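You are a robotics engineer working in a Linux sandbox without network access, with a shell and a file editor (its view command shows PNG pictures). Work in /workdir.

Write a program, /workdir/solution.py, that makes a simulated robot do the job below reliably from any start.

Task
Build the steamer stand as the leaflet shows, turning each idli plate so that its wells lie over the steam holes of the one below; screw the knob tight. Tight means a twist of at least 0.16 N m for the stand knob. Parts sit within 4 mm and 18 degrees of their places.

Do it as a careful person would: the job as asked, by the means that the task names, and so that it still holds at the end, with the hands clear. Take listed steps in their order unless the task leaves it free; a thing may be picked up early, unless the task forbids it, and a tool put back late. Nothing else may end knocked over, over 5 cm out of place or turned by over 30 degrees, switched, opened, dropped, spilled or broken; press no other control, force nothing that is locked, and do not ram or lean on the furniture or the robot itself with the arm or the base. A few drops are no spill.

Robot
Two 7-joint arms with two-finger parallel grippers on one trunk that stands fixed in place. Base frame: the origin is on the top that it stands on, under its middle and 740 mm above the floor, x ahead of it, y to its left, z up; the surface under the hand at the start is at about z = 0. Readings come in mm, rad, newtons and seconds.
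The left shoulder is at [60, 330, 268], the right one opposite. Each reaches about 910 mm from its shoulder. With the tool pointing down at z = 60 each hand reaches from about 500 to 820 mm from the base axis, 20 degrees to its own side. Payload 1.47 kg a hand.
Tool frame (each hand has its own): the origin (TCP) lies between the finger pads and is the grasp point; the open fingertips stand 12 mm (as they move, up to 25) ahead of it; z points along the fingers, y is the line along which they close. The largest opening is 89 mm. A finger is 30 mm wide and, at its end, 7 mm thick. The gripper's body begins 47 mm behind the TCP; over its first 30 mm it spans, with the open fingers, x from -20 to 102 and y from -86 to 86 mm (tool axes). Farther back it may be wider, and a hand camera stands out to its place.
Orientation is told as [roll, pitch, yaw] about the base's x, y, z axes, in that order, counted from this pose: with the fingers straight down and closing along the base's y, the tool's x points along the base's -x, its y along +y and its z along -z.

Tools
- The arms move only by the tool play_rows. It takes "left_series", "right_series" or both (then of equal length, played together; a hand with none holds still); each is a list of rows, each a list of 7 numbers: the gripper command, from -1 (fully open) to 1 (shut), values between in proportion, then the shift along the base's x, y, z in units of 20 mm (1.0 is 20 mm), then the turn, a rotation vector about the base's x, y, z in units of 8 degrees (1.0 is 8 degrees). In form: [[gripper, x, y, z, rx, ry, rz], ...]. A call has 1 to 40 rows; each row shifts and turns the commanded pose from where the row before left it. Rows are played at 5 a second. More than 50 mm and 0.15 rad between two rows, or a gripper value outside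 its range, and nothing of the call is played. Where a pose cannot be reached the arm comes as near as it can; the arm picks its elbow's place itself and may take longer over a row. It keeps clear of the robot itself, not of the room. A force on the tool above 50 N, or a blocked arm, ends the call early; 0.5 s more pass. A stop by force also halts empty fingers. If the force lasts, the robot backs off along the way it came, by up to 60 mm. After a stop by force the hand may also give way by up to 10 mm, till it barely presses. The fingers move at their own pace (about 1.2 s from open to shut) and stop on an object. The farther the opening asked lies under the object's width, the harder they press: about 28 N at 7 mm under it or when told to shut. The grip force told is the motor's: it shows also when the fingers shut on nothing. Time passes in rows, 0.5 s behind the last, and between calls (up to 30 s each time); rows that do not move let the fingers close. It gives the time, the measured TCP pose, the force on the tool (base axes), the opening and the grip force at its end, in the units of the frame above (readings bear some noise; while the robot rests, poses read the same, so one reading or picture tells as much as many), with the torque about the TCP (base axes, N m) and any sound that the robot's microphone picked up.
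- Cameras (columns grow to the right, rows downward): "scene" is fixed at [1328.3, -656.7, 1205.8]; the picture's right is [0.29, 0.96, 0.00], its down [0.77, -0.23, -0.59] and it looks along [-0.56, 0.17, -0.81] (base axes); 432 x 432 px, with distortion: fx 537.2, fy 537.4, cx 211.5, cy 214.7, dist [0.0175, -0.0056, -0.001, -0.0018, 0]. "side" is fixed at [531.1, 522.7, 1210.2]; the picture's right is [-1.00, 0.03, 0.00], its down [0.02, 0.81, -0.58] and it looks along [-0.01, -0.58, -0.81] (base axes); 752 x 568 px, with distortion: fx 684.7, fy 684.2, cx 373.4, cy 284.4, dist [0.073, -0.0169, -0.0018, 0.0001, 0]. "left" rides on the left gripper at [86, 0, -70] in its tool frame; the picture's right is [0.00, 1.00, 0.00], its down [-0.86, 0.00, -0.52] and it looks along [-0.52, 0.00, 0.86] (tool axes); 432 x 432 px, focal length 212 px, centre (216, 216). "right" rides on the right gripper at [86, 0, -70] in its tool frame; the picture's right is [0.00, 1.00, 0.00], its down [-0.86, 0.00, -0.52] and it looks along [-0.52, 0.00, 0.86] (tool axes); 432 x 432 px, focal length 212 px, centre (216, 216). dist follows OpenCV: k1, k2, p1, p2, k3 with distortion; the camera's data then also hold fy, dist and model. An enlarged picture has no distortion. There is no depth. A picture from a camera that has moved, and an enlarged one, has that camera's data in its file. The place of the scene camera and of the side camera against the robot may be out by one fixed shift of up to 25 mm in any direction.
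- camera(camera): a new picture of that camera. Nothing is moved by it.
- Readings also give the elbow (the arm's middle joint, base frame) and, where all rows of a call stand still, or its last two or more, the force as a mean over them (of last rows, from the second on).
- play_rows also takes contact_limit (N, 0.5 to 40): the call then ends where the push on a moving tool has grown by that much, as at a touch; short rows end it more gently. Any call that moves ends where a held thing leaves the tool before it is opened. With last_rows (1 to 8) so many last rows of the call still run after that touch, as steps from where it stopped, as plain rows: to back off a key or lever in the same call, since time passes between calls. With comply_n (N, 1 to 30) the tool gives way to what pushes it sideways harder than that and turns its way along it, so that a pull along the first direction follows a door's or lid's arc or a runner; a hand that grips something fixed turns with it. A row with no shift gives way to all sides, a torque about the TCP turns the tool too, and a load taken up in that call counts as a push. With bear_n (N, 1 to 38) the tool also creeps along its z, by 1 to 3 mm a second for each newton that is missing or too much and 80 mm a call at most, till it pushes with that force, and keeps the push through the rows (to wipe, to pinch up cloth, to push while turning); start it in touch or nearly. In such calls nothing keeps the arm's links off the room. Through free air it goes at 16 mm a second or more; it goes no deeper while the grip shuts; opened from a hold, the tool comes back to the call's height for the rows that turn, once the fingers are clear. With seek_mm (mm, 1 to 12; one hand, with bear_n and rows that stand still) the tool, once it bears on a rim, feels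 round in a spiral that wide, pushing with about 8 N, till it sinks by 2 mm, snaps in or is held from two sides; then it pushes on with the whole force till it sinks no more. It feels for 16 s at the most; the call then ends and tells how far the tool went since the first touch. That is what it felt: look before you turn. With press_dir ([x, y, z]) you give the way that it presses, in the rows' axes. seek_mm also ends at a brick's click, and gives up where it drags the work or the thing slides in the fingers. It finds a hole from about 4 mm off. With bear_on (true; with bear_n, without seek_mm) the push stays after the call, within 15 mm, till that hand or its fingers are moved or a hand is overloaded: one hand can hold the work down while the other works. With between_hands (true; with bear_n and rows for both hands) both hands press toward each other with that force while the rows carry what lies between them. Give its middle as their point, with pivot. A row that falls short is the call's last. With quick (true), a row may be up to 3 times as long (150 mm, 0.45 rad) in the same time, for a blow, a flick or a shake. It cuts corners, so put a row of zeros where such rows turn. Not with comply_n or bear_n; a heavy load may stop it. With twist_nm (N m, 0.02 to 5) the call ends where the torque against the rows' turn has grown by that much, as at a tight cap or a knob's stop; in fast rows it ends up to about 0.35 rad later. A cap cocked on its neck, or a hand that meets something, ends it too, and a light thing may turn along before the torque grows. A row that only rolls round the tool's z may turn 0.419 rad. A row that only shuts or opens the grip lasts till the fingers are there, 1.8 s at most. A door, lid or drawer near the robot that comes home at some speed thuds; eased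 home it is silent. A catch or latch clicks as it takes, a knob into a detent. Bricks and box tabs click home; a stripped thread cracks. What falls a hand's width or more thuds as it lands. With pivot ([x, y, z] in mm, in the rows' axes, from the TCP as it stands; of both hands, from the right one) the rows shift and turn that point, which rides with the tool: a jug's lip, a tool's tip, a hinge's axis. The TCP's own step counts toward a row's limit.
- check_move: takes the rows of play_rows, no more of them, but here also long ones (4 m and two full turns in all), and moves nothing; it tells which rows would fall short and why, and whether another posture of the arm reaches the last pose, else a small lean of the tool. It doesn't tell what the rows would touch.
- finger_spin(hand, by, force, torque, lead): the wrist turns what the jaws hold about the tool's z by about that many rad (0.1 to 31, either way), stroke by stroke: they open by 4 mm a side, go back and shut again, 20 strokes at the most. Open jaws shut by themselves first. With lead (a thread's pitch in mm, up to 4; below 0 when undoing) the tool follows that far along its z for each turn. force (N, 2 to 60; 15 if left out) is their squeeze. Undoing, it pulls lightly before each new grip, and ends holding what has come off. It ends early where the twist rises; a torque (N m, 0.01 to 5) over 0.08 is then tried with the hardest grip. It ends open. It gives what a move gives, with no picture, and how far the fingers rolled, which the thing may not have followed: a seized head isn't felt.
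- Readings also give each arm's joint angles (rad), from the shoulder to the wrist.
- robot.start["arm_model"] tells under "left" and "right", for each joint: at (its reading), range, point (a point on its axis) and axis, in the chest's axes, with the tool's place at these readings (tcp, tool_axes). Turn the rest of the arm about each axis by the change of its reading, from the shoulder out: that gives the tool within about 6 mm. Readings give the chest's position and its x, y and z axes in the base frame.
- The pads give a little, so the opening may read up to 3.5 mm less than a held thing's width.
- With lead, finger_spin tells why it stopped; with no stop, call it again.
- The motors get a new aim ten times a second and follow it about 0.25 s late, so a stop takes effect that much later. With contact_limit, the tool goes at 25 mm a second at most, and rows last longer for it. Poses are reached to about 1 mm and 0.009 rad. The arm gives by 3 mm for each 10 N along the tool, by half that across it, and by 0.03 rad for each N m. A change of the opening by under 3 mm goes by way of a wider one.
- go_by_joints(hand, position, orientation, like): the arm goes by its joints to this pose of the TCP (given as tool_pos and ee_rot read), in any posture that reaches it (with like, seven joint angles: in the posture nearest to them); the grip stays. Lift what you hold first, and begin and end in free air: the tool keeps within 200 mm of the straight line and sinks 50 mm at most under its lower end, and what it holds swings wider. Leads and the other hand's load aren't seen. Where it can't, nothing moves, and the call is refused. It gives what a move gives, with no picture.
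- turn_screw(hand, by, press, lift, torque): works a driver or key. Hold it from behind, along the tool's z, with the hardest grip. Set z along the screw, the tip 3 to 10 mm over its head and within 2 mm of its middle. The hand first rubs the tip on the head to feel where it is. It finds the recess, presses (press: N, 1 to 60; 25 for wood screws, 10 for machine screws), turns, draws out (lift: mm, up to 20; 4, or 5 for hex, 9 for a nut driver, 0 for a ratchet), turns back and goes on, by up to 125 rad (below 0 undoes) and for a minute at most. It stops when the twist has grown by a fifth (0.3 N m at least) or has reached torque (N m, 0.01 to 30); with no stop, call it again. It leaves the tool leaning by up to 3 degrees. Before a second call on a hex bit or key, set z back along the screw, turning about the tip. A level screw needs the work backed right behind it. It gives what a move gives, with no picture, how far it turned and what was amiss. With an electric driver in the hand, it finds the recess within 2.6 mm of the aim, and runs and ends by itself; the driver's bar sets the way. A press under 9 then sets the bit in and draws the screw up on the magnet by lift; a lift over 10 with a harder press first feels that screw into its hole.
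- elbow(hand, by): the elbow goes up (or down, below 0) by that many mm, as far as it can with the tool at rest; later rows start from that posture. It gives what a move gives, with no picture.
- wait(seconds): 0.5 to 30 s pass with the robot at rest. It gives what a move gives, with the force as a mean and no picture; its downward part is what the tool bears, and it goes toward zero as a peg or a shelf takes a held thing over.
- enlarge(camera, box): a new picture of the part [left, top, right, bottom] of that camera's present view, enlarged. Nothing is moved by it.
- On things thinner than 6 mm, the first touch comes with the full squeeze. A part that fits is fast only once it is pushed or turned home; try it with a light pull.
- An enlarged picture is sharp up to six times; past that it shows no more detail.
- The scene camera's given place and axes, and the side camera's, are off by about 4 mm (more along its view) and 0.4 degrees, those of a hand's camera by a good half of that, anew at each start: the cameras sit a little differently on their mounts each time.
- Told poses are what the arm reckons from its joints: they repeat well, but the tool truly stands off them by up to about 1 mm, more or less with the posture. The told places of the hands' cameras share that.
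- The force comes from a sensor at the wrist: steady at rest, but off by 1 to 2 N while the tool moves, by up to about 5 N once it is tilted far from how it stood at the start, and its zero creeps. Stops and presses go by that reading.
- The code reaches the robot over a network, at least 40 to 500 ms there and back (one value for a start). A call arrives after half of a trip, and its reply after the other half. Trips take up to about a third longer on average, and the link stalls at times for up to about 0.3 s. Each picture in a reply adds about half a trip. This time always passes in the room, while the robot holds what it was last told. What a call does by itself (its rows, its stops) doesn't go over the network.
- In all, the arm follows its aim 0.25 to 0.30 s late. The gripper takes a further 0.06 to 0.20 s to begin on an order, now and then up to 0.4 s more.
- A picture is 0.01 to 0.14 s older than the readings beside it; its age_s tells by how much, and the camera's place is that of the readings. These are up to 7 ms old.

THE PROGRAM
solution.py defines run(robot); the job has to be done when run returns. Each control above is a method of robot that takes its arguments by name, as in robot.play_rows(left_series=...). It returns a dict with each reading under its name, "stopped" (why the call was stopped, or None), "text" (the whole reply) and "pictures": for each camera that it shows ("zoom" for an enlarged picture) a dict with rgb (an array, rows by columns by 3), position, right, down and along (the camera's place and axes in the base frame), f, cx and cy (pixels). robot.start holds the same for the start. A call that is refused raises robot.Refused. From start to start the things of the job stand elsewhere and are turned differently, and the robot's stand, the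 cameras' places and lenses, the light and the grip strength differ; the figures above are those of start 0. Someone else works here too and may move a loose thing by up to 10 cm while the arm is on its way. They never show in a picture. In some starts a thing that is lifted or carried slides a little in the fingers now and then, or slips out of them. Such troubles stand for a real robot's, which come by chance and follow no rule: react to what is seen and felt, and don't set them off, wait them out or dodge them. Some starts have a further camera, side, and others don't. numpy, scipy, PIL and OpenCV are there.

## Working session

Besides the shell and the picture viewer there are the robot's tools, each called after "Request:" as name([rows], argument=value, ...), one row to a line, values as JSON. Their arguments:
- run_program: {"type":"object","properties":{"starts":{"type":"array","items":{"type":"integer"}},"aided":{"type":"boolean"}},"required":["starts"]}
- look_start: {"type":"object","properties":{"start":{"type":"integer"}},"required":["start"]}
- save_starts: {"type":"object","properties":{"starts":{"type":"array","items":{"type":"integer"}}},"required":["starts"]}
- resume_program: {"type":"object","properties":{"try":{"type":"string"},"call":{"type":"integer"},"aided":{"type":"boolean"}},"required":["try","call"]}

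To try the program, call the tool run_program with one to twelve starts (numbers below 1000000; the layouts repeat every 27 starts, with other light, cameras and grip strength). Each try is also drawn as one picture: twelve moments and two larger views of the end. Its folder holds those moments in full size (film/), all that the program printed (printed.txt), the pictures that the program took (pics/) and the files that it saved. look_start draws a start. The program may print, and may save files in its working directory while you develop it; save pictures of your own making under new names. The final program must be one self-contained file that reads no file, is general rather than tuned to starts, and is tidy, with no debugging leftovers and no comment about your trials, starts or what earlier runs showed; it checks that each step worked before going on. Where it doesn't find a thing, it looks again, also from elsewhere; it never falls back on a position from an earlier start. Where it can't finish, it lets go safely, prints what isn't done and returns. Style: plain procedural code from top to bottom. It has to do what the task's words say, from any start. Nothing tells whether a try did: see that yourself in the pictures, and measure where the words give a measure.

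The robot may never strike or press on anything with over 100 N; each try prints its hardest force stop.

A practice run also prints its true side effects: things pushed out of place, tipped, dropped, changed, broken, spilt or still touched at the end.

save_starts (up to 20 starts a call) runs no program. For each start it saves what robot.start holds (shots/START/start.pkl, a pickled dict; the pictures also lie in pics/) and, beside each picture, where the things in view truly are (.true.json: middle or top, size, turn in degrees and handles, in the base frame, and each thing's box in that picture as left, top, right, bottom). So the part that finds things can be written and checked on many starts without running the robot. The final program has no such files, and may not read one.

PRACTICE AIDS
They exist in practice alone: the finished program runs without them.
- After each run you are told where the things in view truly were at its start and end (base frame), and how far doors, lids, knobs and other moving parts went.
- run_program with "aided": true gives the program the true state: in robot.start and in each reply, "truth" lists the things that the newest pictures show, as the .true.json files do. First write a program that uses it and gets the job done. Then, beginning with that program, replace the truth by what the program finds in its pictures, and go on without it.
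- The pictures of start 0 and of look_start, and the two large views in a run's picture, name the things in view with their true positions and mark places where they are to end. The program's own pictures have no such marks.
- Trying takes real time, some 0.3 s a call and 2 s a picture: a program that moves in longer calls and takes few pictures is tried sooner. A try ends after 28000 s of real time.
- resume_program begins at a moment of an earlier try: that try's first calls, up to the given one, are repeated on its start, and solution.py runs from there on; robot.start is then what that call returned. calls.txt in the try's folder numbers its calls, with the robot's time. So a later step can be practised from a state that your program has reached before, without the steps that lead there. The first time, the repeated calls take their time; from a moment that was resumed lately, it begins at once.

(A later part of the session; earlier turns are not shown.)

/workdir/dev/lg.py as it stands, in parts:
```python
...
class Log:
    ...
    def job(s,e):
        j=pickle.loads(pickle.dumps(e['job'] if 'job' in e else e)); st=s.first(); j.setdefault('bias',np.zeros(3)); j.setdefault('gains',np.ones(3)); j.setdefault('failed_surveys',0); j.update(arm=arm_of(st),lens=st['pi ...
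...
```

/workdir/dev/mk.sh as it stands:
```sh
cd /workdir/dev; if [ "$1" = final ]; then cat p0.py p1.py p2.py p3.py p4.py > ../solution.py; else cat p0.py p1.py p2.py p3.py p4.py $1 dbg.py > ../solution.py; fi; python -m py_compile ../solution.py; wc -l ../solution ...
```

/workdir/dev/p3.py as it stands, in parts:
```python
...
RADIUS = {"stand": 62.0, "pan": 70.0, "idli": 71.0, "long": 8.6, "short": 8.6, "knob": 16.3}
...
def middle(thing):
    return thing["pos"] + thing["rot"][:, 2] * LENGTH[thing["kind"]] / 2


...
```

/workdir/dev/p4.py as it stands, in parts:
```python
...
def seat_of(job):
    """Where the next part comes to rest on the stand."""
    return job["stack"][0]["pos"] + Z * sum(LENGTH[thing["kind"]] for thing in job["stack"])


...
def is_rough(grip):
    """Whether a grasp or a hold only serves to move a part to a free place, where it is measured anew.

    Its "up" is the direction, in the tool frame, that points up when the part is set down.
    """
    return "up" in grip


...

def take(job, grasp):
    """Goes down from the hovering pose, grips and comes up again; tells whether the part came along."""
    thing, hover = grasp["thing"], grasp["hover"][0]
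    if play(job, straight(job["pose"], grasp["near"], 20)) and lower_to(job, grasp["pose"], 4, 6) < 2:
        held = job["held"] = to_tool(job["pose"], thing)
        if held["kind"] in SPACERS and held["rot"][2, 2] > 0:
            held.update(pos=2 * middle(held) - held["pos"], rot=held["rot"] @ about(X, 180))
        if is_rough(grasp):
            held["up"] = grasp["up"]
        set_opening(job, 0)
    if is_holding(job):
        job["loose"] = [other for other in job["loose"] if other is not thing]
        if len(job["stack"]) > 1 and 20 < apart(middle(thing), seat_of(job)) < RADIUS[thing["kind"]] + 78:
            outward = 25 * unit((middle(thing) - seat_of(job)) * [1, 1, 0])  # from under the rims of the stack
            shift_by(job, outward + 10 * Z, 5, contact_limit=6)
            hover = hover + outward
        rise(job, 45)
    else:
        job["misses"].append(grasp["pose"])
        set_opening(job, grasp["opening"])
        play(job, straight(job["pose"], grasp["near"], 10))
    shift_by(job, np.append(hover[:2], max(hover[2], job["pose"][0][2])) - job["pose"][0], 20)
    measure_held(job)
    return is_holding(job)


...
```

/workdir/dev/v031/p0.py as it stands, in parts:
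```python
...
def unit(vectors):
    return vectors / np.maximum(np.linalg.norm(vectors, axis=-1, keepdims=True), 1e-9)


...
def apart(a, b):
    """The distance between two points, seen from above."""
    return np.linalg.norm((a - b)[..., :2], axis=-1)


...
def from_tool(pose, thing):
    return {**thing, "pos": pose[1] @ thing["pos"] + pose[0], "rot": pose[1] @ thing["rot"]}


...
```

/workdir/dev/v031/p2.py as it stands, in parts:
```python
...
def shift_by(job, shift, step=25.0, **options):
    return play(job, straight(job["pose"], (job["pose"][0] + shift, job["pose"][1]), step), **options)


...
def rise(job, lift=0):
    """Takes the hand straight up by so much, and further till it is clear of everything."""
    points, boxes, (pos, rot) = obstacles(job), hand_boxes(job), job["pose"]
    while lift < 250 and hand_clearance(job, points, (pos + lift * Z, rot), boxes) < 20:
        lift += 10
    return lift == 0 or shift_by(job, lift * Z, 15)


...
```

```bash
cd /workdir/dev; python - <<'EOF'
s=open('p4.py').read()
old='''        if len(job["stack"]) > 1 and 20 < apart(middle(thing), seat_of(job)) < RADIUS[thing["kind"]] + 78:
            outward = 25 * unit((middle(thing) - seat_of(job)) * [1, 1, 0])  # from under the rims of the stack
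            shift_by(job, outward + 10 * Z, 5, contact_limit=6)
            hover = hover + outward
        rise(job, 45)
'''
new='''        hover = hover + draw_out(job)
        rise(job, 45)
'''
assert old in s
s=s.replace(old,new)
old='''def take(job, grasp):
'''
new='''def draw_out(job):
    """Draws the held part from under the rims of the stack, if it is under them, and gives that level shift."""
    aside = (middle(from_tool(job["pose"], job["held"])) - seat_of(job)) * [1, 1, 0]
    overlap = RADIUS[job["held"]["kind"]] + 76 - np.linalg.norm(aside)
    if len(job["stack"]) == 1 or overlap < 0 or np.linalg.norm(aside) < 20:
        return np.zeros(3)
    outward = unit(aside) * (25 if is_rough(job["held"]) else min(overlap, 25))
    shift_by(job, outward + 10 * Z, 5, contact_limit=6)
    return outward


def take(job, grasp):
'''
s=s.replace(old,new)
open('p4.py','w').write(s)
EOF
cat ../runs/037_start241/printed.txt | cut -c1-700; python tr.py 37 241 735 800
```

```text
DROP 7 idli call 288 dist 102 at [ 528. -370.  248.]
DROP 8 long call 463 dist 98 at [ 508. -183.  249.]
DROP 9 idli call 645 dist 117 at [ 476. -181.  234.]
The knob is tight, at 0.26 N m.
The steamer stand is built.
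24survey 194fetch 197take 202measur 207survey 304survey 479survey 630measur 630set_do 661survey 758thread 768thread 778thread
clock 1418.9 calls 939 cpu 144
735 1012s play 11 contact=8 (594.2,-219.9,188.9) F(-0.3,-0.6,-1.0) o 4.0 
736 1015s play 11 contact=2.5 (594.1,-219.9,180.4) F(0.2,-0.4,1.0) o 4.0 
  736 let_go None 
737 1016s play 1 (594.1,-219.8,179.4) F(-0.4,-0.8,0.2) o 16.0 
  737 rise True 
738 1018s play 7 (593.7,-219.9,269.5) F(-0.5,-0.9,-0.1) o 16.0 
  738 inspect None 
739 1020s go_b  (553.3,-298.9,294.4) F(-0.2,-1.0,-0.2) o 16.0 
  739 part_on_seat idli (550.4,-272.1,155.6) tilt 0 s0.73 
740 enlarge
  740 rod_in tip (549.9,-272.5,-0.2) tilt 0 s0.76 
741 enlarge
  741 disc_in idli (550.4,-272.1,155.6) tilt 0 s0.73 
  741 add_part True 
  741 rise True 
  741 fetch True 
  741 plan_grasp long (343.5,28.8,20.6) cost 137 open 31 lean 15 
742 1023s play 1 (552.4,-298.8,294.7) F(-0.3,-0.9,-0.1) o 30.8 
743 1024s go_b  (552.8,-299.7,319.8) F(-0.6,-0.9,-0.3) o 30.8 
744 1028s go_b  (503.1,-121.4,221.4) F(-0.4,-0.9,-0.2) o 30.8 
745 1031s go_b  (347.8,30.8,147.3) F(-0.5,-0.3,-0.1) o 30.8 
  745 look_again True 
746 enlarge
  746 small_part_in long (343.2,29.5,20.0) tilt 90 s0.66 
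  746 plan_grasp long (342.9,29.3,20.6) cost 135 open 31 lean 15 
  746 take True 
747 1033s play 5 (347.9,32.0,72.0) F(-0.5,-0.5,0.0) o 30.8 
748 1036s play 9 contact=6 (347.4,31.7,42.5) F(-0.4,-0.7,0.2) o 30.8 
749 1038s play 1 (347.4,31.7,42.8) F(-0.3,-0.6,0.7) o 16.3 
  749 rise True 
750 1040s play 5 (347.4,31.2,87.3) F(-0.5,-0.7,-0.1) o 16.3 
751 1042s play 5 (347.9,31.5,147.9) F(-0.4,-0.6,-0.2) o 16.3 
  751 measure_held True 
752 enlarge
  752 plan_threading 255 
  752 put_on_rod None 
  752 plan_threading 255 
753 1046s go_b  (486.0,-52.5,173.2) F(-0.3,0.5,-0.5) o 16.3 
754 1050s go_b  (582.3,-172.0,294.1) F(-1.2,1.4,-0.4) o 16.7 
  754 sight_rod True 
755 enlarge
  755 rod_in tip (549.6,-270.9,-0.1) tilt 0 s0.86 
756 1052s play 5 (502.2,-204.1,264.0) F(-1.1,0.9,-0.5) o 16.7 
757 enlarge
  757 rod_in tip (549.5,-270.8,-0.1) tilt 0 s0.89 
  757 measure_held True 
758 enlarge
  758 thread False 
759 1055s play 4 (547.0,-251.9,251.9) F(-1.0,1.2,-0.4) o 16.3 
760 1057s play 5 contact=4 (547.0,-251.6,235.8) F(-1.1,1.4,-0.2) o 16.3 
761 1059s play 10 contact=6 (547.2,-251.4,235.7) F(-1.0,1.1,0.7) o 16.3 stopped in row 5 (right hand): the force on the tool changed
  761 measure_held True 
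762 enlarge
  762 rise True 
763 1061s play 3 (546.8,-251.4,260.6) F(-1.0,1.2,-0.2) o 16.3 
  763 plan_threading 255 
764 1063s go_b  (581.8,-171.7,292.9) F(-1.1,1.1,-0.4) o 16.3 
  764 sight_rod True 
765 enlarge
  765 rod_in tip (549.5,-270.9,-0.1) tilt 0 s0.88 
766 1065s play 5 (502.4,-202.7,263.6) F(-1.0,1.0,-0.2) o 16.3 
767 enlarge
  767 rod_in tip (549.4,-270.7,-0.1) tilt 0 s0.85 
  767 measure_held True 
768 enlarge
  768 thread False 
769 1068s play 4 (546.5,-251.7,251.2) F(-1.1,1.1,-0.1) o 16.3 
770 1070s play 5 contact=4 (547.1,-251.7,236.5) F(-1.2,1.2,-0.2) o 16.3 
771 1072s play 10 contact=6 (547.1,-251.4,235.9) F(-1.3,1.3,0.6) o 16.3 stopped in row 5 (right hand): the force on the tool changed
  771 measure_held True 
772 enlarge
  772 rise True 
773 1074s play 3 (547.3,-251.4,260.6) F(-1.0,1.0,0.1) o 16.3 
  773 plan_threading 255 
774 1075s go_b  (581.7,-170.9,292.8) F(-0.9,1.2,-0.1) o 16.3 
  774 sight_rod True 
775 enlarge
  775 rod_in tip (549.4,-271.0,-0.1) tilt 0 s0.85 
776 1078s play 5 (502.5,-202.9,263.8) F(-0.8,1.2,-0.3) o 16.3 
777 enlarge
  777 rod_in tip (549.4,-270.8,-0.1) tilt 0 s0.85 
  777 measure_held True 
778 enlarge
  778 thread False 
779 1080s play 4 (548.6,-251.2,252.0) F(-1.1,1.1,-0.2) o 16.3 
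780 1082s play 5 contact=4 (548.6,-251.0,236.6) F(-1.1,0.9,-0.3) o 16.3 
781 1084s play 10 contact=6 (548.7,-251.0,235.6) F(-1.2,1.2,0.7) o 16.3 stopped in row 5 (right hand): the force on the tool changed
  781 measure_held True 
782 enlarge
  782 rise True 
783 1086s play 3 (548.7,-251.8,260.9) F(-1.2,1.2,-0.1) o 16.3 
  783 plan_threading 255 
784 1088s go_b  (581.7,-171.4,292.9) F(-1.1,1.0,-0.3) o 16.3 
  784 sight_rod True 
785 enlarge
  785 rod_in tip (549.7,-270.9,-0.1) tilt 0 s0.86 
786 1090s play 5 (501.3,-202.6,263.6) F(-1.1,1.3,-0.1) o 16.3 
787 enlarge
  787 rod_in tip (549.2,-270.9,-0.1) tilt 0 s0.86 
  787 measure_held True 
788 enlarge
  788 thread True 
789 1093s play 4 (546.5,-250.3,252.0) F(-1.4,1.3,-0.2) o 16.3 
790 1095s play 5 contact=4 (547.9,-250.3,236.4) F(-1.3,1.0,-0.1) o 16.3 
791 1098s play 10 contact=6 (546.4,-249.2,227.3) F(-0.4,3.5,0.3) o 16.3 
  791 measure_held True 
792 enlarge
  792 slide_down None 
793 1101s play 8 contact=8 (546.3,-249.2,192.1) F(-0.7,3.6,0.7) o 16.3 
794 1104s play 11 contact=2.5 (546.4,-249.4,182.9) F(-0.9,3.6,0.6) o 16.3 
  794 let_go None 
795 1105s play 1 (546.6,-250.5,183.1) F(-1.2,1.0,0.1) o 27.6 
  795 rise True 
796 1108s play 7 (546.3,-249.9,262.0) F(-1.2,1.2,0.2) o 27.6 
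  796 inspect None 
797 1109s go_b  (546.5,-249.3,320.4) F(-1.2,0.9,0.1) o 27.6 
798 1111s go_b  (511.2,-302.5,263.8) F(-0.5,0.1,-0.7) o 27.6 
799 1112s go_b  (509.1,-297.9,257.9) F(-0.5,-1.0,-0.7) o 27.6 
800 1114s go_b  (553.0,-299.1,319.5) F(-0.6,-1.1,0.0) o 27.6 
```

```bash
cd /workdir; sh dev/mk.sh final; grep -nE "pickle|open\(|truth|DROP|_INJ|_LOG" solution.py; awk 'length>120' solution.py | wc -l; python -m pyflakes solution.py 2>&1 | head; grep -n "print(" solution.py
```

```text
1656 ../solution.py
0
python3.13: No module named pyflakes
1544:            print(f"The knob is tight, at {twist:.2f} N m.")
1656:    print("Not done: " + "; ".join(undone) + "." if undone else "The steamer stand is built.")
```

Request:
run_program(starts=[248,249,250,251,252,253,254,255,256,257,258,259])

```text
start 248: the program ran to its end; ended at 706 s after 497 calls; force stops 0; side effects: none; picture: runs/038_start248/film.png
truly, at the start (base frame, mm): steamer stand middle [485.0, -334.0, 107.0], turned 131.0 degrees; dhokla pan middle [843.0, -555.0, 23.0], turned -46.0 degrees; short spacer middle [618.0, -295.0, 7.0], turned -2.0 degrees; dhokla pan middle [714.0, -706.0, 23.0], turned 110.0 degrees; long spacer middle [735.0, -412.0, 25.0], turned -21.0 degrees; idli plate middle [588.0, -533.0, 24.0], turned 145.0 degrees; long spacer middle [442.0, -460.0, 13.0], turned 93.0 degrees; idli plate middle [364.0, -229.0, 24.0], turned -127.0 degrees; long spacer middle [547.0, -214.0, 13.0], turned 115.0 degrees; idli plate middle [136.0, -171.0, 22.0], turned 65.0 degrees; long spacer middle [509.0, -51.0, 8.0], turned 134.0 degrees; idli plate middle [293.0, -9.0, 24.0], turned 56.0 degrees; short spacer middle [371.0, -89.0, 19.0], turned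 162.0 degrees; stand knob middle [638.0, -411.0, 25.0], turned 98.0 degrees; steamer stand leaflet middle [343.0, -657.0, 133.0], turned 131.0 degrees; plate board middle [328.0, -142.0, 6.0], turned 135.0 degrees
truly, at the end (base frame, mm): steamer stand middle [487.0, -335.0, 107.0], turned 131.0 degrees; dhokla pan middle [488.0, -335.0, 61.0], turned -45.0 degrees; short spacer middle [487.0, -334.0, 43.0], turned 5.0 degrees; dhokla pan middle [487.0, -335.0, 25.0], turned 111.0 degrees; long spacer middle [486.0, -335.0, 170.0], turned -15.0 degrees; idli plate middle [487.0, -335.0, 155.0], turned 106.0 degrees; long spacer middle [487.0, -335.0, 113.0], turned 85.0 degrees; idli plate middle [487.0, -335.0, 98.0], turned -135.0 degrees; long spacer middle [488.0, -335.0, 85.0], turned 120.0 degrees; idli plate middle [487.0, -335.0, 183.0], turned 46.0 degrees; long spacer middle [487.0, -335.0, 142.0], turned 140.0 degrees; idli plate middle [487.0, -335.0, 126.0], turned 45.0 degrees; short spacer middle [487.0, -335.0, 193.0], turned 165.0 degrees; stand knob middle [487.0, -335.0, 214.0], turned 121.0 degrees; plate board middle [328.0, -142.0, 6.0], turned 135.0 degrees
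The knob is tight, at 0.30 N m.
The steamer stand is built.

start 249: the program ran to its end; ended at 817 s after 522 calls; force stops 0; side effects: none; picture: runs/038_start249/film.png
truly, at the start (base frame, mm): steamer stand middle [610.0, -264.0, 107.0], turned -39.0 degrees; dhokla pan middle [880.0, -544.0, 23.0], turned 178.0 degrees; short spacer middle [728.0, -570.0, 19.0], turned 96.0 degrees; dhokla pan middle [664.0, -727.0, 21.0], turned 63.0 degrees; long spacer middle [826.0, -379.0, 13.0], turned -68.0 degrees; idli plate middle [560.0, -525.0, 24.0], turned 173.0 degrees; long spacer middle [682.0, -305.0, 8.0], turned 44.0 degrees; idli plate middle [391.0, -302.0, 24.0], turned -135.0 degrees; long spacer middle [468.0, -380.0, 13.0], turned -123.0 degrees; idli plate middle [183.0, -149.0, 24.0], turned 135.0 degrees; long spacer middle [221.0, -275.0, 25.0], turned 34.0 degrees; idli plate middle [278.0, 17.0, 22.0], turned -123.0 degrees; short spacer middle [518.0, -131.0, 19.0], turned 90.0 degrees; stand knob middle [378.0, -447.0, 13.0], turned -59.0 degrees; steamer stand leaflet middle [282.0, -567.0, 133.0], turned 132.0 degrees; plate board middle [331.0, -164.0, 6.0], turned 132.0 degrees
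truly, at the end (base frame, mm): steamer stand middle [611.0, -264.0, 107.0], turned -42.0 degrees; dhokla pan middle [612.0, -263.0, 61.0], turned 171.0 degrees; short spacer middle [612.0, -264.0, 193.0], turned 86.0 degrees; dhokla pan middle [612.0, -264.0, 25.0], turned 59.0 degrees; long spacer middle [611.0, -263.0, 142.0], turned -64.0 degrees; idli plate middle [611.0, -264.0, 98.0], turned 162.0 degrees; long spacer middle [611.0, -264.0, 85.0], turned 116.0 degrees; idli plate middle [611.0, -264.0, 126.0], turned -139.0 degrees; long spacer middle [611.0, -264.0, 113.0], turned -122.0 degrees; idli plate middle [612.0, -264.0, 183.0], turned 101.0 degrees; long spacer middle [612.0, -264.0, 170.0], turned 27.0 degrees; idli plate middle [612.0, -264.0, 155.0], turned -78.0 degrees; short spacer middle [611.0, -263.0, 43.0], turned 71.0 degrees; stand knob middle [611.0, -264.0, 214.0], turned 49.0 degrees; plate board middle [331.0, -164.0, 6.0], turned 132.0 degrees
The knob is tight, at 0.28 N m.
The steamer stand is built.

start 250: the program ran to its end; ended at 806 s after 478 calls; force stops 0; side effects: none; picture: runs/038_start250/film.png
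truly, at the start (base frame, mm): steamer stand middle [455.0, -425.0, 107.0], turned -49.0 degrees; dhokla pan middle [863.0, -591.0, 23.0], turned 147.0 degrees; short spacer middle [773.0, -400.0, 19.0], turned -171.0 degrees; dhokla pan middle [729.0, -734.0, 23.0], turned -141.0 degrees; long spacer middle [712.0, -466.0, 25.0], turned 123.0 degrees; idli plate middle [585.0, -543.0, 24.0], turned 140.0 degrees; long spacer middle [627.0, -310.0, 13.0], turned 136.0 degrees; idli plate middle [343.0, -279.0, 24.0], turned -175.0 degrees; long spacer middle [610.0, -338.0, 13.0], turned 48.0 degrees; idli plate middle [223.0, -159.0, 24.0], turned -130.0 degrees; long spacer middle [612.0, -230.0, 13.0], turned 51.0 degrees; idli plate middle [368.0, -18.0, 24.0], turned 29.0 degrees; short spacer middle [694.0, -248.0, 7.0], turned -46.0 degrees; stand knob middle [561.0, -201.0, 17.0], turned 46.0 degrees; steamer stand leaflet middle [259.0, -580.0, 133.0], turned 131.0 degrees; plate board middle [343.0, -159.0, 6.0], turned 135.0 degrees
truly, at the end (base frame, mm): steamer stand middle [455.0, -426.0, 107.0], turned -52.0 degrees; dhokla pan middle [456.0, -426.0, 61.0], turned 144.0 degrees; short spacer middle [455.0, -426.0, 193.0], turned -179.0 degrees; dhokla pan middle [456.0, -425.0, 25.0], turned -143.0 degrees; long spacer middle [455.0, -426.0, 170.0], turned 128.0 degrees; idli plate middle [455.0, -426.0, 126.0], turned 87.0 degrees; long spacer middle [455.0, -426.0, 113.0], turned 147.0 degrees; idli plate middle [455.0, -426.0, 155.0], turned 147.0 degrees; long spacer middle [455.0, -425.0, 142.0], turned 57.0 degrees; idli plate middle [455.0, -425.0, 183.0], turned -153.0 degrees; long spacer middle [455.0, -425.0, 85.0], turned 55.0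 degrees; idli plate middle [456.0, -425.0, 98.0], turned 27.0 degrees; short spacer middle [455.0, -425.0, 43.0], turned -41.0 degrees; stand knob middle [455.0, -426.0, 214.0], turned 110.0 degrees; plate board middle [343.0, -159.0, 6.0], turned 135.0 degrees
The knob is tight, at 0.29 N m.
The steamer stand is built.

start 251: the program ran to its end; ended at 777 s after 524 calls; force stops 0; side effects: none; picture: runs/038_start251/film.png
truly, at the start (base frame, mm): steamer stand middle [403.0, -416.0, 107.0], turned -40.0 degrees; dhokla pan middle [842.0, -570.0, 22.0], turned -122.0 degrees; short spacer middle [595.0, -194.0, 7.0], turned -119.0 degrees; dhokla pan middle [651.0, -677.0, 23.0], turned -143.0 degrees; long spacer middle [636.0, -278.0, 8.0], turned 15.0 degrees; idli plate middle [551.0, -510.0, 24.0], turned 147.0 degrees; long spacer middle [494.0, -222.0, 13.0], turned -78.0 degrees; idli plate middle [302.0, -247.0, 24.0], turned -176.0 degrees; long spacer middle [738.0, -305.0, 13.0], turned 42.0 degrees; idli plate middle [185.0, -124.0, 24.0], turned -131.0 degrees; long spacer middle [450.0, -274.0, 13.0], turned -43.0 degrees; idli plate middle [308.0, -7.0, 24.0], turned 159.0 degrees; short spacer middle [458.0, -97.0, 19.0], turned -102.0 degrees; stand knob middle [607.0, -372.0, 25.0], turned 174.0 degrees; steamer stand leaflet middle [304.0, -624.0, 133.0], turned 131.0 degrees; plate board middle [305.0, -127.0, 6.0], turned 134.0 degrees
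truly, at the end (base frame, mm): steamer stand middle [405.0, -416.0, 107.0], turned -41.0 degrees; dhokla pan middle [405.0, -416.0, 61.0], turned -123.0 degrees; short spacer middle [406.0, -416.0, 193.0], turned -116.0 degrees; dhokla pan middle [405.0, -416.0, 25.0], turned -143.0 degrees; long spacer middle [406.0, -416.0, 170.0], turned 88.0 degrees; idli plate middle [406.0, -416.0, 126.0], turned 104.0 degrees; long spacer middle [405.0, -415.0, 113.0], turned -90.0 degrees; idli plate middle [406.0, -416.0, 155.0], turned 164.0 degrees; long spacer middle [405.0, -416.0, 142.0], turned 47.0 degrees; idli plate middle [405.0, -415.0, 183.0], turned -136.0 degrees; long spacer middle [406.0, -415.0, 85.0], turned -52.0 degrees; idli plate middle [406.0, -415.0, 98.0], turned 163.0 degrees; short spacer middle [406.0, -416.0, 43.0], turned -97.0 degrees; stand knob middle [405.0, -416.0, 214.0], turned -168.0 degrees; plate board middle [305.0, -127.0, 6.0], turned 134.0 degrees
The knob is tight, at 0.27 N m.
The steamer stand is built.

start 252: the program ran to its end; ended at 717 s after 465 calls; force stops 0; side effects: none; picture: runs/038_start252/film.png
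truly, at the start (base frame, mm): steamer stand middle [488.0, -297.0, 107.0], turned -153.0 degrees; dhokla pan middle [890.0, -514.0, 23.0], turned -52.0 degrees; short spacer middle [759.0, -399.0, 19.0], turned 162.0 degrees; dhokla pan middle [739.0, -663.0, 23.0], turned -75.0 degrees; long spacer middle [552.0, -192.0, 13.0], turned -65.0 degrees; idli plate middle [600.0, -502.0, 24.0], turned -173.0 degrees; long spacer middle [697.0, -168.0, 13.0], turned 153.0 degrees; idli plate middle [263.0, -196.0, 24.0], turned -52.0 degrees; long spacer middle [525.0, -81.0, 25.0], turned -43.0 degrees; idli plate middle [159.0, -53.0, 24.0], turned -138.0 degrees; long spacer middle [621.0, -163.0, 13.0], turned 5.0 degrees; idli plate middle [375.0, 50.0, 24.0], turned 127.0 degrees; short spacer middle [649.0, -250.0, 7.0], turned 143.0 degrees; stand knob middle [740.0, -219.0, 13.0], turned 27.0 degrees; steamer stand leaflet middle [323.0, -556.0, 133.0], turned 139.0 degrees; plate board middle [314.0, -78.0, 6.0], turned 130.0 degrees
truly, at the end (base frame, mm): steamer stand middle [490.0, -296.0, 107.0], turned -156.0 degrees; dhokla pan middle [489.0, -296.0, 61.0], turned -56.0 degrees; short spacer middle [489.0, -295.0, 193.0], turned 152.0 degrees; dhokla pan middle [490.0, -296.0, 25.0], turned -82.0 degrees; long spacer middle [490.0, -295.0, 85.0], turned -74.0 degrees; idli plate middle [489.0, -296.0, 98.0], turned 177.0 degrees; long spacer middle [489.0, -295.0, 170.0], turned 146.0 degrees; idli plate middle [490.0, -296.0, 183.0], turned -4.0 degrees; long spacer middle [489.0, -296.0, 142.0], turned -47.0 degrees; idli plate middle [490.0, -296.0, 155.0], turned 176.0 degrees; long spacer middle [490.0, -295.0, 113.0], turned -5.0 degrees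; idli plate middle [490.0, -297.0, 126.0], turned 116.0 degrees; short spacer middle [490.0, -297.0, 43.0], turned 132.0 degrees; stand knob middle [490.0, -296.0, 214.0], turned 36.0 degrees; steamer stand leaflet middle [323.0, -556.0, 133.0], turned 139.0 degrees; plate board middle [314.0, -78.0, 6.0], turned 130.0 degrees
The knob is tight, at 0.25 N m.
The steamer stand is built.

start 253: the program ran to its end; ended at 777 s after 485 calls; force stops 0; side effects: none; picture: runs/038_start253/film.png
truly, at the start (base frame, mm): steamer stand middle [550.0, -265.0, 107.0], turned 139.0 degrees; dhokla pan middle [863.0, -444.0, 23.0], turned 12.0 degrees; short spacer middle [731.0, -260.0, 19.0], turned -86.0 degrees; dhokla pan middle [727.0, -625.0, 23.0], turned 59.0 degrees; long spacer middle [643.0, -167.0, 13.0], turned 124.0 degrees; idli plate middle [568.0, -486.0, 24.0], turned 135.0 degrees; long spacer middle [533.0, -100.0, 25.0], turned -63.0 degrees; idli plate middle [347.0, -233.0, 24.0], turned 143.0 degrees; long spacer middle [582.0, -159.0, 13.0], turned -91.0 degrees; idli plate middle [227.0, -86.0, 24.0], turned -130.0 degrees; long spacer middle [525.0, 14.0, 8.0], turned 144.0 degrees; idli plate middle [387.0, 33.0, 24.0], turned 139.0 degrees; short spacer middle [490.0, -120.0, 19.0], turned -77.0 degrees; stand knob middle [489.0, -396.0, 13.0], turned -34.0 degrees; steamer stand leaflet middle [335.0, -566.0, 133.0], turned 143.0 degrees; plate board middle [348.0, -86.0, 6.0], turned 135.0 degrees
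truly, at the end (base frame, mm): steamer stand middle [552.0, -264.0, 107.0], turned 136.0 degrees; dhokla pan middle [553.0, -264.0, 61.0], turned 10.0 degrees; short spacer middle [552.0, -265.0, 193.0], turned -83.0 degrees; dhokla pan middle [552.0, -264.0, 25.0], turned 57.0 degrees; long spacer middle [553.0, -264.0, 113.0], turned 131.0 degrees; idli plate middle [553.0, -264.0, 98.0], turned 132.0 degrees; long spacer middle [552.0, -264.0, 142.0], turned -63.0 degrees; idli plate middle [553.0, -264.0, 183.0], turned -167.0 degrees; long spacer middle [553.0, -264.0, 85.0], turned -87.0 degrees; idli plate middle [552.0, -265.0, 155.0], turned -107.0 degrees; long spacer middle [552.0, -264.0, 170.0], turned 71.0 degrees; idli plate middle [552.0, -264.0, 126.0], turned 72.0 degrees; short spacer middle [553.0, -264.0, 43.0], turned -78.0 degrees; stand knob middle [552.0, -264.0, 214.0], turned -134.0 degrees; plate board middle [348.0, -86.0, 6.0], turned 135.0 degrees; steamer stand leaflet middle [335.0, -566.0, 133.0], turned 143.0 degrees
The knob is tight, at 0.28 N m.
The steamer stand is built.

start 254: the program ran to its end; ended at 725 s after 451 calls; force stops 0; side effects: none; picture: runs/038_start254/film.png
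truly, at the start (base frame, mm): steamer stand middle [514.0, -307.0, 107.0], turned 132.0 degrees; dhokla pan middle [876.0, -436.0, 23.0], turned 18.0 degrees; short spacer middle [697.0, -359.0, 19.0], turned -41.0 degrees; dhokla pan middle [691.0, -678.0, 22.0], turned 147.0 degrees; long spacer middle [411.0, -395.0, 13.0], turned -109.0 degrees; idli plate middle [598.0, -463.0, 24.0], turned 145.0 degrees; long spacer middle [582.0, -66.0, 13.0], turned 118.0 degrees; idli plate middle [343.0, -209.0, 24.0], turned -175.0 degrees; long spacer middle [650.0, -346.0, 25.0], turned 79.0 degrees; idli plate middle [142.0, -104.0, 24.0], turned 169.0 degrees; long spacer middle [512.0, -13.0, 13.0], turned -129.0 degrees; idli plate middle [394.0, 26.0, 24.0], turned 135.0 degrees; short spacer middle [653.0, -260.0, 7.0], turned -166.0 degrees; stand knob middle [587.0, -143.0, 13.0], turned -106.0 degrees; steamer stand leaflet middle [301.0, -563.0, 133.0], turned 142.0 degrees; plate board middle [343.0, -88.0, 6.0], turned 135.0 degrees
truly, at the end (base frame, mm): steamer stand middle [517.0, -307.0, 107.0], turned 130.0 degrees; dhokla pan middle [517.0, -307.0, 61.0], turned 16.0 degrees; short spacer middle [517.0, -307.0, 193.0], turned -49.0 degrees; dhokla pan middle [518.0, -307.0, 25.0], turned 152.0 degrees; long spacer middle [517.0, -308.0, 85.0], turned -132.0 degrees; idli plate middle [518.0, -307.0, 98.0], turned 148.0 degrees; long spacer middle [517.0, -307.0, 142.0], turned 119.0 degrees; idli plate middle [517.0, -308.0, 155.0], turned 149.0 degrees; long spacer middle [517.0, -308.0, 113.0], turned 85.0 degrees; idli plate middle [517.0, -307.0, 183.0], turned -151.0 degrees; long spacer middle [517.0, -307.0, 170.0], turned -122.0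 degrees; idli plate middle [517.0, -307.0, 126.0], turned 89.0 degrees; short spacer middle [517.0, -307.0, 43.0], turned 170.0 degrees; stand knob middle [517.0, -307.0, 214.0], turned -25.0 degrees; plate board middle [343.0, -88.0, 6.0], turned 135.0 degrees; steamer stand leaflet middle [301.0, -563.0, 133.0], turned 142.0 degrees
The knob is tight, at 0.24 N m.
The steamer stand is built.

start 255: the program ran to its end; ended at 726 s after 472 calls; force stops 0; side effects: none; picture: runs/038_start255/film.png
truly, at the start (base frame, mm): steamer stand middle [515.0, -373.0, 107.0], turned 133.0 degrees; dhokla pan middle [873.0, -545.0, 23.0], turned -101.0 degrees; short spacer middle [787.0, -347.0, 8.0], turned 120.0 degrees; dhokla pan middle [722.0, -684.0, 23.0], turned -129.0 degrees; long spacer middle [689.0, -429.0, 25.0], turned 37.0 degrees; idli plate middle [607.0, -519.0, 24.0], turned -118.0 degrees; long spacer middle [507.0, -198.0, 25.0], turned -44.0 degrees; idli plate middle [336.0, -278.0, 24.0], turned -136.0 degrees; long spacer middle [671.0, -210.0, 13.0], turned 158.0 degrees; idli plate middle [133.0, -174.0, 24.0], turned 161.0 degrees; long spacer middle [416.0, -415.0, 13.0], turned 69.0 degrees; idli plate middle [317.0, 27.0, 24.0], turned -113.0 degrees; short spacer middle [653.0, -288.0, 7.0], turned 126.0 degrees; stand knob middle [383.0, -123.0, 25.0], turned -39.0 degrees; steamer stand leaflet middle [296.0, -610.0, 133.0], turned 133.0 degrees; plate board middle [324.0, -157.0, 6.0], turned 135.0 degrees
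truly, at the end (base frame, mm): steamer stand middle [517.0, -373.0, 107.0], turned 132.0 degrees; dhokla pan middle [518.0, -373.0, 61.0], turned -103.0 degrees; short spacer middle [518.0, -373.0, 193.0], turned -137.0 degrees; dhokla pan middle [517.0, -373.0, 25.0], turned -132.0 degrees; long spacer middle [517.0, -373.0, 142.0], turned 44.0 degrees; idli plate middle [518.0, -373.0, 155.0], turned -121.0 degrees; long spacer middle [518.0, -373.0, 170.0], turned -39.0 degrees; idli plate middle [518.0, -372.0, 126.0], turned 178.0 degrees; long spacer middle [517.0, -373.0, 113.0], turned 149.0 degrees; idli plate middle [518.0, -373.0, 183.0], turned 179.0 degrees; long spacer middle [517.0, -373.0, 85.0], turned 119.0 degrees; idli plate middle [517.0, -373.0, 98.0], turned -122.0 degrees; short spacer middle [518.0, -372.0, 43.0], turned 131.0 degrees; stand knob middle [517.0, -373.0, 214.0], turned 109.0 degrees; plate board middle [324.0, -157.0, 6.0], turned 135.0 degrees
The knob is tight, at 0.26 N m.
The steamer stand is built.

start 256: the program ran to its end; ended at 775 s after 454 calls; force stops 0; side effects: none; picture: runs/038_start256/film.png
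truly, at the start (base frame, mm): steamer stand middle [520.0, -357.0, 107.0], turned 135.0 degrees; dhokla pan middle [891.0, -521.0, 23.0], turned 123.0 degrees; short spacer middle [666.0, -225.0, 7.0], turned 78.0 degrees; dhokla pan middle [706.0, -743.0, 22.0], turned 15.0 degrees; long spacer middle [702.0, -441.0, 25.0], turned 5.0 degrees; idli plate middle [602.0, -531.0, 24.0], turned 147.0 degrees; long spacer middle [605.0, -185.0, 13.0], turned 166.0 degrees; idli plate middle [316.0, -305.0, 24.0], turned 37.0 degrees; long spacer middle [627.0, -392.0, 25.0], turned 57.0 degrees; idli plate middle [223.0, -159.0, 24.0], turned -130.0 degrees; long spacer middle [591.0, -304.0, 13.0], turned 49.0 degrees; idli plate middle [311.0, 18.0, 23.0], turned 4.0 degrees; short spacer middle [424.0, -390.0, 7.0], turned -133.0 degrees; stand knob middle [712.0, -312.0, 25.0], turned 24.0 degrees; steamer stand leaflet middle [305.0, -626.0, 133.0], turned 147.0 degrees; plate board middle [343.0, -159.0, 6.0], turned 135.0 degrees
truly, at the end (base frame, mm): steamer stand middle [522.0, -361.0, 107.0], turned 131.0 degrees; dhokla pan middle [522.0, -361.0, 61.0], turned 120.0 degrees; short spacer middle [522.0, -361.0, 193.0], turned 65.0 degrees; dhokla pan middle [522.0, -361.0, 25.0], turned 11.0 degrees; long spacer middle [522.0, -361.0, 170.0], turned -6.0 degrees; idli plate middle [523.0, -361.0, 98.0], turned 147.0 degrees; long spacer middle [522.0, -361.0, 142.0], turned 145.0 degrees; idli plate middle [522.0, -361.0, 155.0], turned 26.0 degrees; long spacer middle [523.0, -360.0, 113.0], turned 41.0 degrees; idli plate middle [521.0, -361.0, 183.0], turned -154.0 degrees; long spacer middle [522.0, -360.0, 85.0], turned 43.0 degrees; idli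 plate middle [522.0, -361.0, 126.0], turned -33.0 degrees; short spacer middle [522.0, -361.0, 43.0], turned -130.0 degrees; stand knob middle [522.0, -361.0, 214.0], turned 109.0 degrees; plate board middle [343.0, -159.0, 6.0], turned 135.0 degrees
The knob is tight, at 0.27 N m.
The steamer stand is built.

start 257: the program ran to its end; ended at 973 s after 577 calls; force stops 0; side effects: none; picture: runs/038_start257/film.png
truly, at the start (base frame, mm): steamer stand middle [472.0, -335.0, 107.0], turned 49.0 degrees; dhokla pan middle [898.0, -533.0, 21.0], turned -48.0 degrees; short spacer middle [559.0, -170.0, 7.0], turned 167.0 degrees; dhokla pan middle [700.0, -677.0, 23.0], turned 169.0 degrees; long spacer middle [383.0, -432.0, 13.0], turned 2.0 degrees; idli plate middle [567.0, -498.0, 24.0], turned 146.0 degrees; long spacer middle [525.0, -255.0, 13.0], turned 77.0 degrees; idli plate middle [281.0, -284.0, 24.0], turned -48.0 degrees; long spacer middle [693.0, -328.0, 25.0], turned 159.0 degrees; idli plate middle [110.0, -128.0, 24.0], turned -1.0 degrees; long spacer middle [612.0, -313.0, 13.0], turned -94.0 degrees; idli plate middle [328.0, 19.0, 24.0], turned 145.0 degrees; short spacer middle [615.0, -259.0, 7.0], turned -93.0 degrees; stand knob middle [646.0, -197.0, 13.0], turned 126.0 degrees; steamer stand leaflet middle [345.0, -630.0, 133.0], turned 135.0 degrees; plate board middle [291.0, -118.0, 6.0], turned 133.0 degrees
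truly, at the end (base frame, mm): steamer stand middle [472.0, -334.0, 107.0], turned 47.0 degrees; dhokla pan middle [472.0, -334.0, 61.0], turned -47.0 degrees; short spacer middle [472.0, -333.0, 193.0], turned 162.0 degrees; dhokla pan middle [472.0, -334.0, 25.0], turned 169.0 degrees; long spacer middle [472.0, -334.0, 113.0], turned 13.0 degrees; idli plate middle [472.0, -334.0, 126.0], turned -152.0 degrees; long spacer middle [472.0, -333.0, 85.0], turned 67.0 degrees; idli plate middle [473.0, -334.0, 183.0], turned -32.0 degrees; long spacer middle [473.0, -334.0, 142.0], turned 149.0 degrees; idli plate middle [473.0, -334.0, 155.0], turned 28.0 degrees; long spacer middle [472.0, -334.0, 170.0], turned -2.0 degrees; idli plate middle [472.0, -334.0, 98.0], turned 148.0 degrees; short spacer middle [472.0, -333.0, 43.0], turned -87.0 degrees; stand knob middle [472.0, -334.0, 214.0], turned -159.0 degrees; plate board middle [291.0, -118.0, 6.0], turned 133.0 degrees
The knob is tight, at 0.26 N m.
The steamer stand is built.

start 258: the program ran to its end; ended at 896 s after 451 calls; force stops 0; side effects: none; picture: runs/038_start258/film.png
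truly, at the start (base frame, mm): steamer stand middle [507.0, -293.0, 107.0], turned 124.0 degrees; dhokla pan middle [814.0, -550.0, 23.0], turned 162.0 degrees; short spacer middle [651.0, -306.0, 19.0], turned 76.0 degrees; dhokla pan middle [707.0, -704.0, 23.0], turned -137.0 degrees; long spacer middle [536.0, -95.0, 13.0], turned 150.0 degrees; idli plate middle [605.0, -457.0, 24.0], turned 123.0 degrees; long spacer middle [595.0, -203.0, 13.0], turned 90.0 degrees; idli plate middle [281.0, -248.0, 24.0], turned 36.0 degrees; long spacer middle [648.0, -190.0, 13.0], turned 19.0 degrees; idli plate middle [108.0, -149.0, 23.0], turned 102.0 degrees; long spacer middle [407.0, -105.0, 25.0], turned -177.0 degrees; idli plate middle [257.0, -20.0, 24.0], turned -146.0 degrees; short spacer middle [388.0, -353.0, 7.0], turned -63.0 degrees; stand knob middle [462.0, -93.0, 25.0], turned 87.0 degrees; steamer stand leaflet middle [281.0, -521.0, 133.0], turned 135.0 degrees; plate board middle [308.0, -124.0, 6.0], turned 135.0 degrees
truly, at the end (base frame, mm): steamer stand middle [507.0, -292.0, 107.0], turned 122.0 degrees; dhokla pan middle [507.0, -292.0, 61.0], turned 162.0 degrees; short spacer middle [508.0, -291.0, 193.0], turned 81.0 degrees; dhokla pan middle [508.0, -291.0, 25.0], turned -137.0 degrees; long spacer middle [508.0, -292.0, 170.0], turned 156.0 degrees; idli plate middle [508.0, -292.0, 98.0], turned 118.0 degrees; long spacer middle [507.0, -291.0, 85.0], turned 96.0 degrees; idli plate middle [507.0, -292.0, 155.0], turned -2.0 degrees; long spacer middle [507.0, -291.0, 113.0], turned 13.0 degrees; idli plate middle [508.0, -292.0, 183.0], turned 58.0 degrees; long spacer middle [507.0, -291.0, 142.0], turned -171.0 degrees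; idli plate middle [507.0, -292.0, 126.0], turned 178.0 degrees; short spacer middle [508.0, -292.0, 43.0], turned -57.0 degrees; stand knob middle [507.0, -292.0, 214.0], turned -55.0 degrees; plate board middle [308.0, -124.0, 6.0], turned 135.0 degrees; steamer stand leaflet middle [281.0, -521.0, 133.0], turned 135.0 degrees
The knob is tight, at 0.28 N m.
The steamer stand is built.

start 259: the program ran to its end; ended at 718 s after 460 calls; force stops 0; side effects: none; picture: runs/038_start259/film.png
truly, at the start (base frame, mm): steamer stand middle [551.0, -327.0, 107.0], turned 140.0 degrees; dhokla pan middle [880.0, -519.0, 23.0], turned 28.0 degrees; short spacer middle [776.0, -344.0, 7.0], turned 153.0 degrees; dhokla pan middle [739.0, -709.0, 23.0], turned -156.0 degrees; long spacer middle [677.0, -417.0, 25.0], turned -178.0 degrees; idli plate middle [598.0, -534.0, 24.0], turned 145.0 degrees; long spacer middle [588.0, -227.0, 13.0], turned -49.0 degrees; idli plate middle [343.0, -279.0, 24.0], turned -175.0 degrees; long spacer middle [475.0, -116.0, 25.0], turned 135.0 degrees; idli plate middle [150.0, -198.0, 21.0], turned 32.0 degrees; long spacer middle [296.0, -140.0, 25.0], turned -159.0 degrees; idli plate middle [328.0, -20.0, 24.0], turned -33.0 degrees; short spacer middle [724.0, -287.0, 7.0], turned -148.0 degrees; stand knob middle [445.0, -455.0, 13.0], turned -54.0 degrees; steamer stand leaflet middle [346.0, -599.0, 133.0], turned 131.0 degrees; plate board middle [343.0, -159.0, 6.0], turned 135.0 degrees
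truly, at the end (base frame, mm): steamer stand middle [554.0, -326.0, 107.0], turned 137.0 degrees; dhokla pan middle [555.0, -325.0, 61.0], turned 25.0 degrees; short spacer middle [554.0, -326.0, 193.0], turned 147.0 degrees; dhokla pan middle [554.0, -325.0, 25.0], turned -160.0 degrees; long spacer middle [555.0, -325.0, 113.0], turned 176.0 degrees; idli plate middle [554.0, -326.0, 126.0], turned 147.0 degrees; long spacer middle [554.0, -325.0, 85.0], turned -45.0 degrees; idli plate middle [554.0, -326.0, 155.0], turned -153.0 degrees; long spacer middle [555.0, -325.0, 142.0], turned 140.0 degrees; idli plate middle [554.0, -326.0, 183.0], turned 27.0 degrees; long spacer middle [555.0, -326.0, 170.0], turned -154.0 degrees; idli plate middle [554.0, -326.0, 98.0], turned -33.0 degrees; short spacer middle [555.0, -325.0, 43.0], turned -166.0 degrees; stand knob middle [554.0, -326.0, 214.0], turned 66.0 degrees; plate board middle [343.0, -159.0, 6.0], turned 135.0 degrees
The knob is tight, at 0.27 N m.
The steamer stand is built.
```

```bash
cd /workdir; cp solution.py dev/good_038_final.py; mkdir -p dev/v038; cp dev/p?.py dev/v038/; sed -n '1,6p;60,75p' runs/038_start257/calls.txt | cut -c1-220; for s in $(seq 248 259); do echo "$s: $(grep -E '^\s*[0-9]+.*\bcamera\b' runs/038_start$s/calls.txt | grep -v enlarge | awk '{printf "%s ", $1}')"; done; grep -il "left the tool" runs/038_start*/calls.txt runs/038_start*/printed.txt
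```

```text
1 4.6 s play_rows
2 6.7 s go_by_joints
3 8.7 s go_by_joints
4 8.9 s camera
5 11.4 s go_by_joints
6 13.2 s go_by_joints
60 80.0 s play_rows
61 81.8 s play_rows
62 84.7 s play_rows
63 85.0 s enlarge
64 94.1 s play_rows
65 97.2 s play_rows
66 98.6 s play_rows
67 102.7 s play_rows
68 104.3 s go_by_joints
69 104.7 s enlarge
70 105.1 s enlarge
71 106.8 s play_rows
72 108.7 s go_by_joints
73 108.9 s enlarge
74 110.9 s play_rows
75 113.5 s play_rows
248: 4 7 9 11 26 44 56 65 72 79 95 
249: 4 7 9 11 24 45 66 79 87 105 
250: 4 7 9 11 26 45 54 
251: 4 7 9 11 24 42 58 67 82 97 376 380 384 388 
252: 4 7 9 11 26 45 67 
253: 4 7 9 11 26 45 53 328 332 337 341 
254: 4 7 9 11 26 45 52 
255: 4 7 9 11 26 45 61 
256: 4 7 9 11 26 44 53 
257: 4 7 9 11 26 37 43 201 204 213 219 310 314 321 326 393 397 403 407 
258: 4 7 9 11 26 45 53 
259: 4 7 9 11 26 45 59 
```

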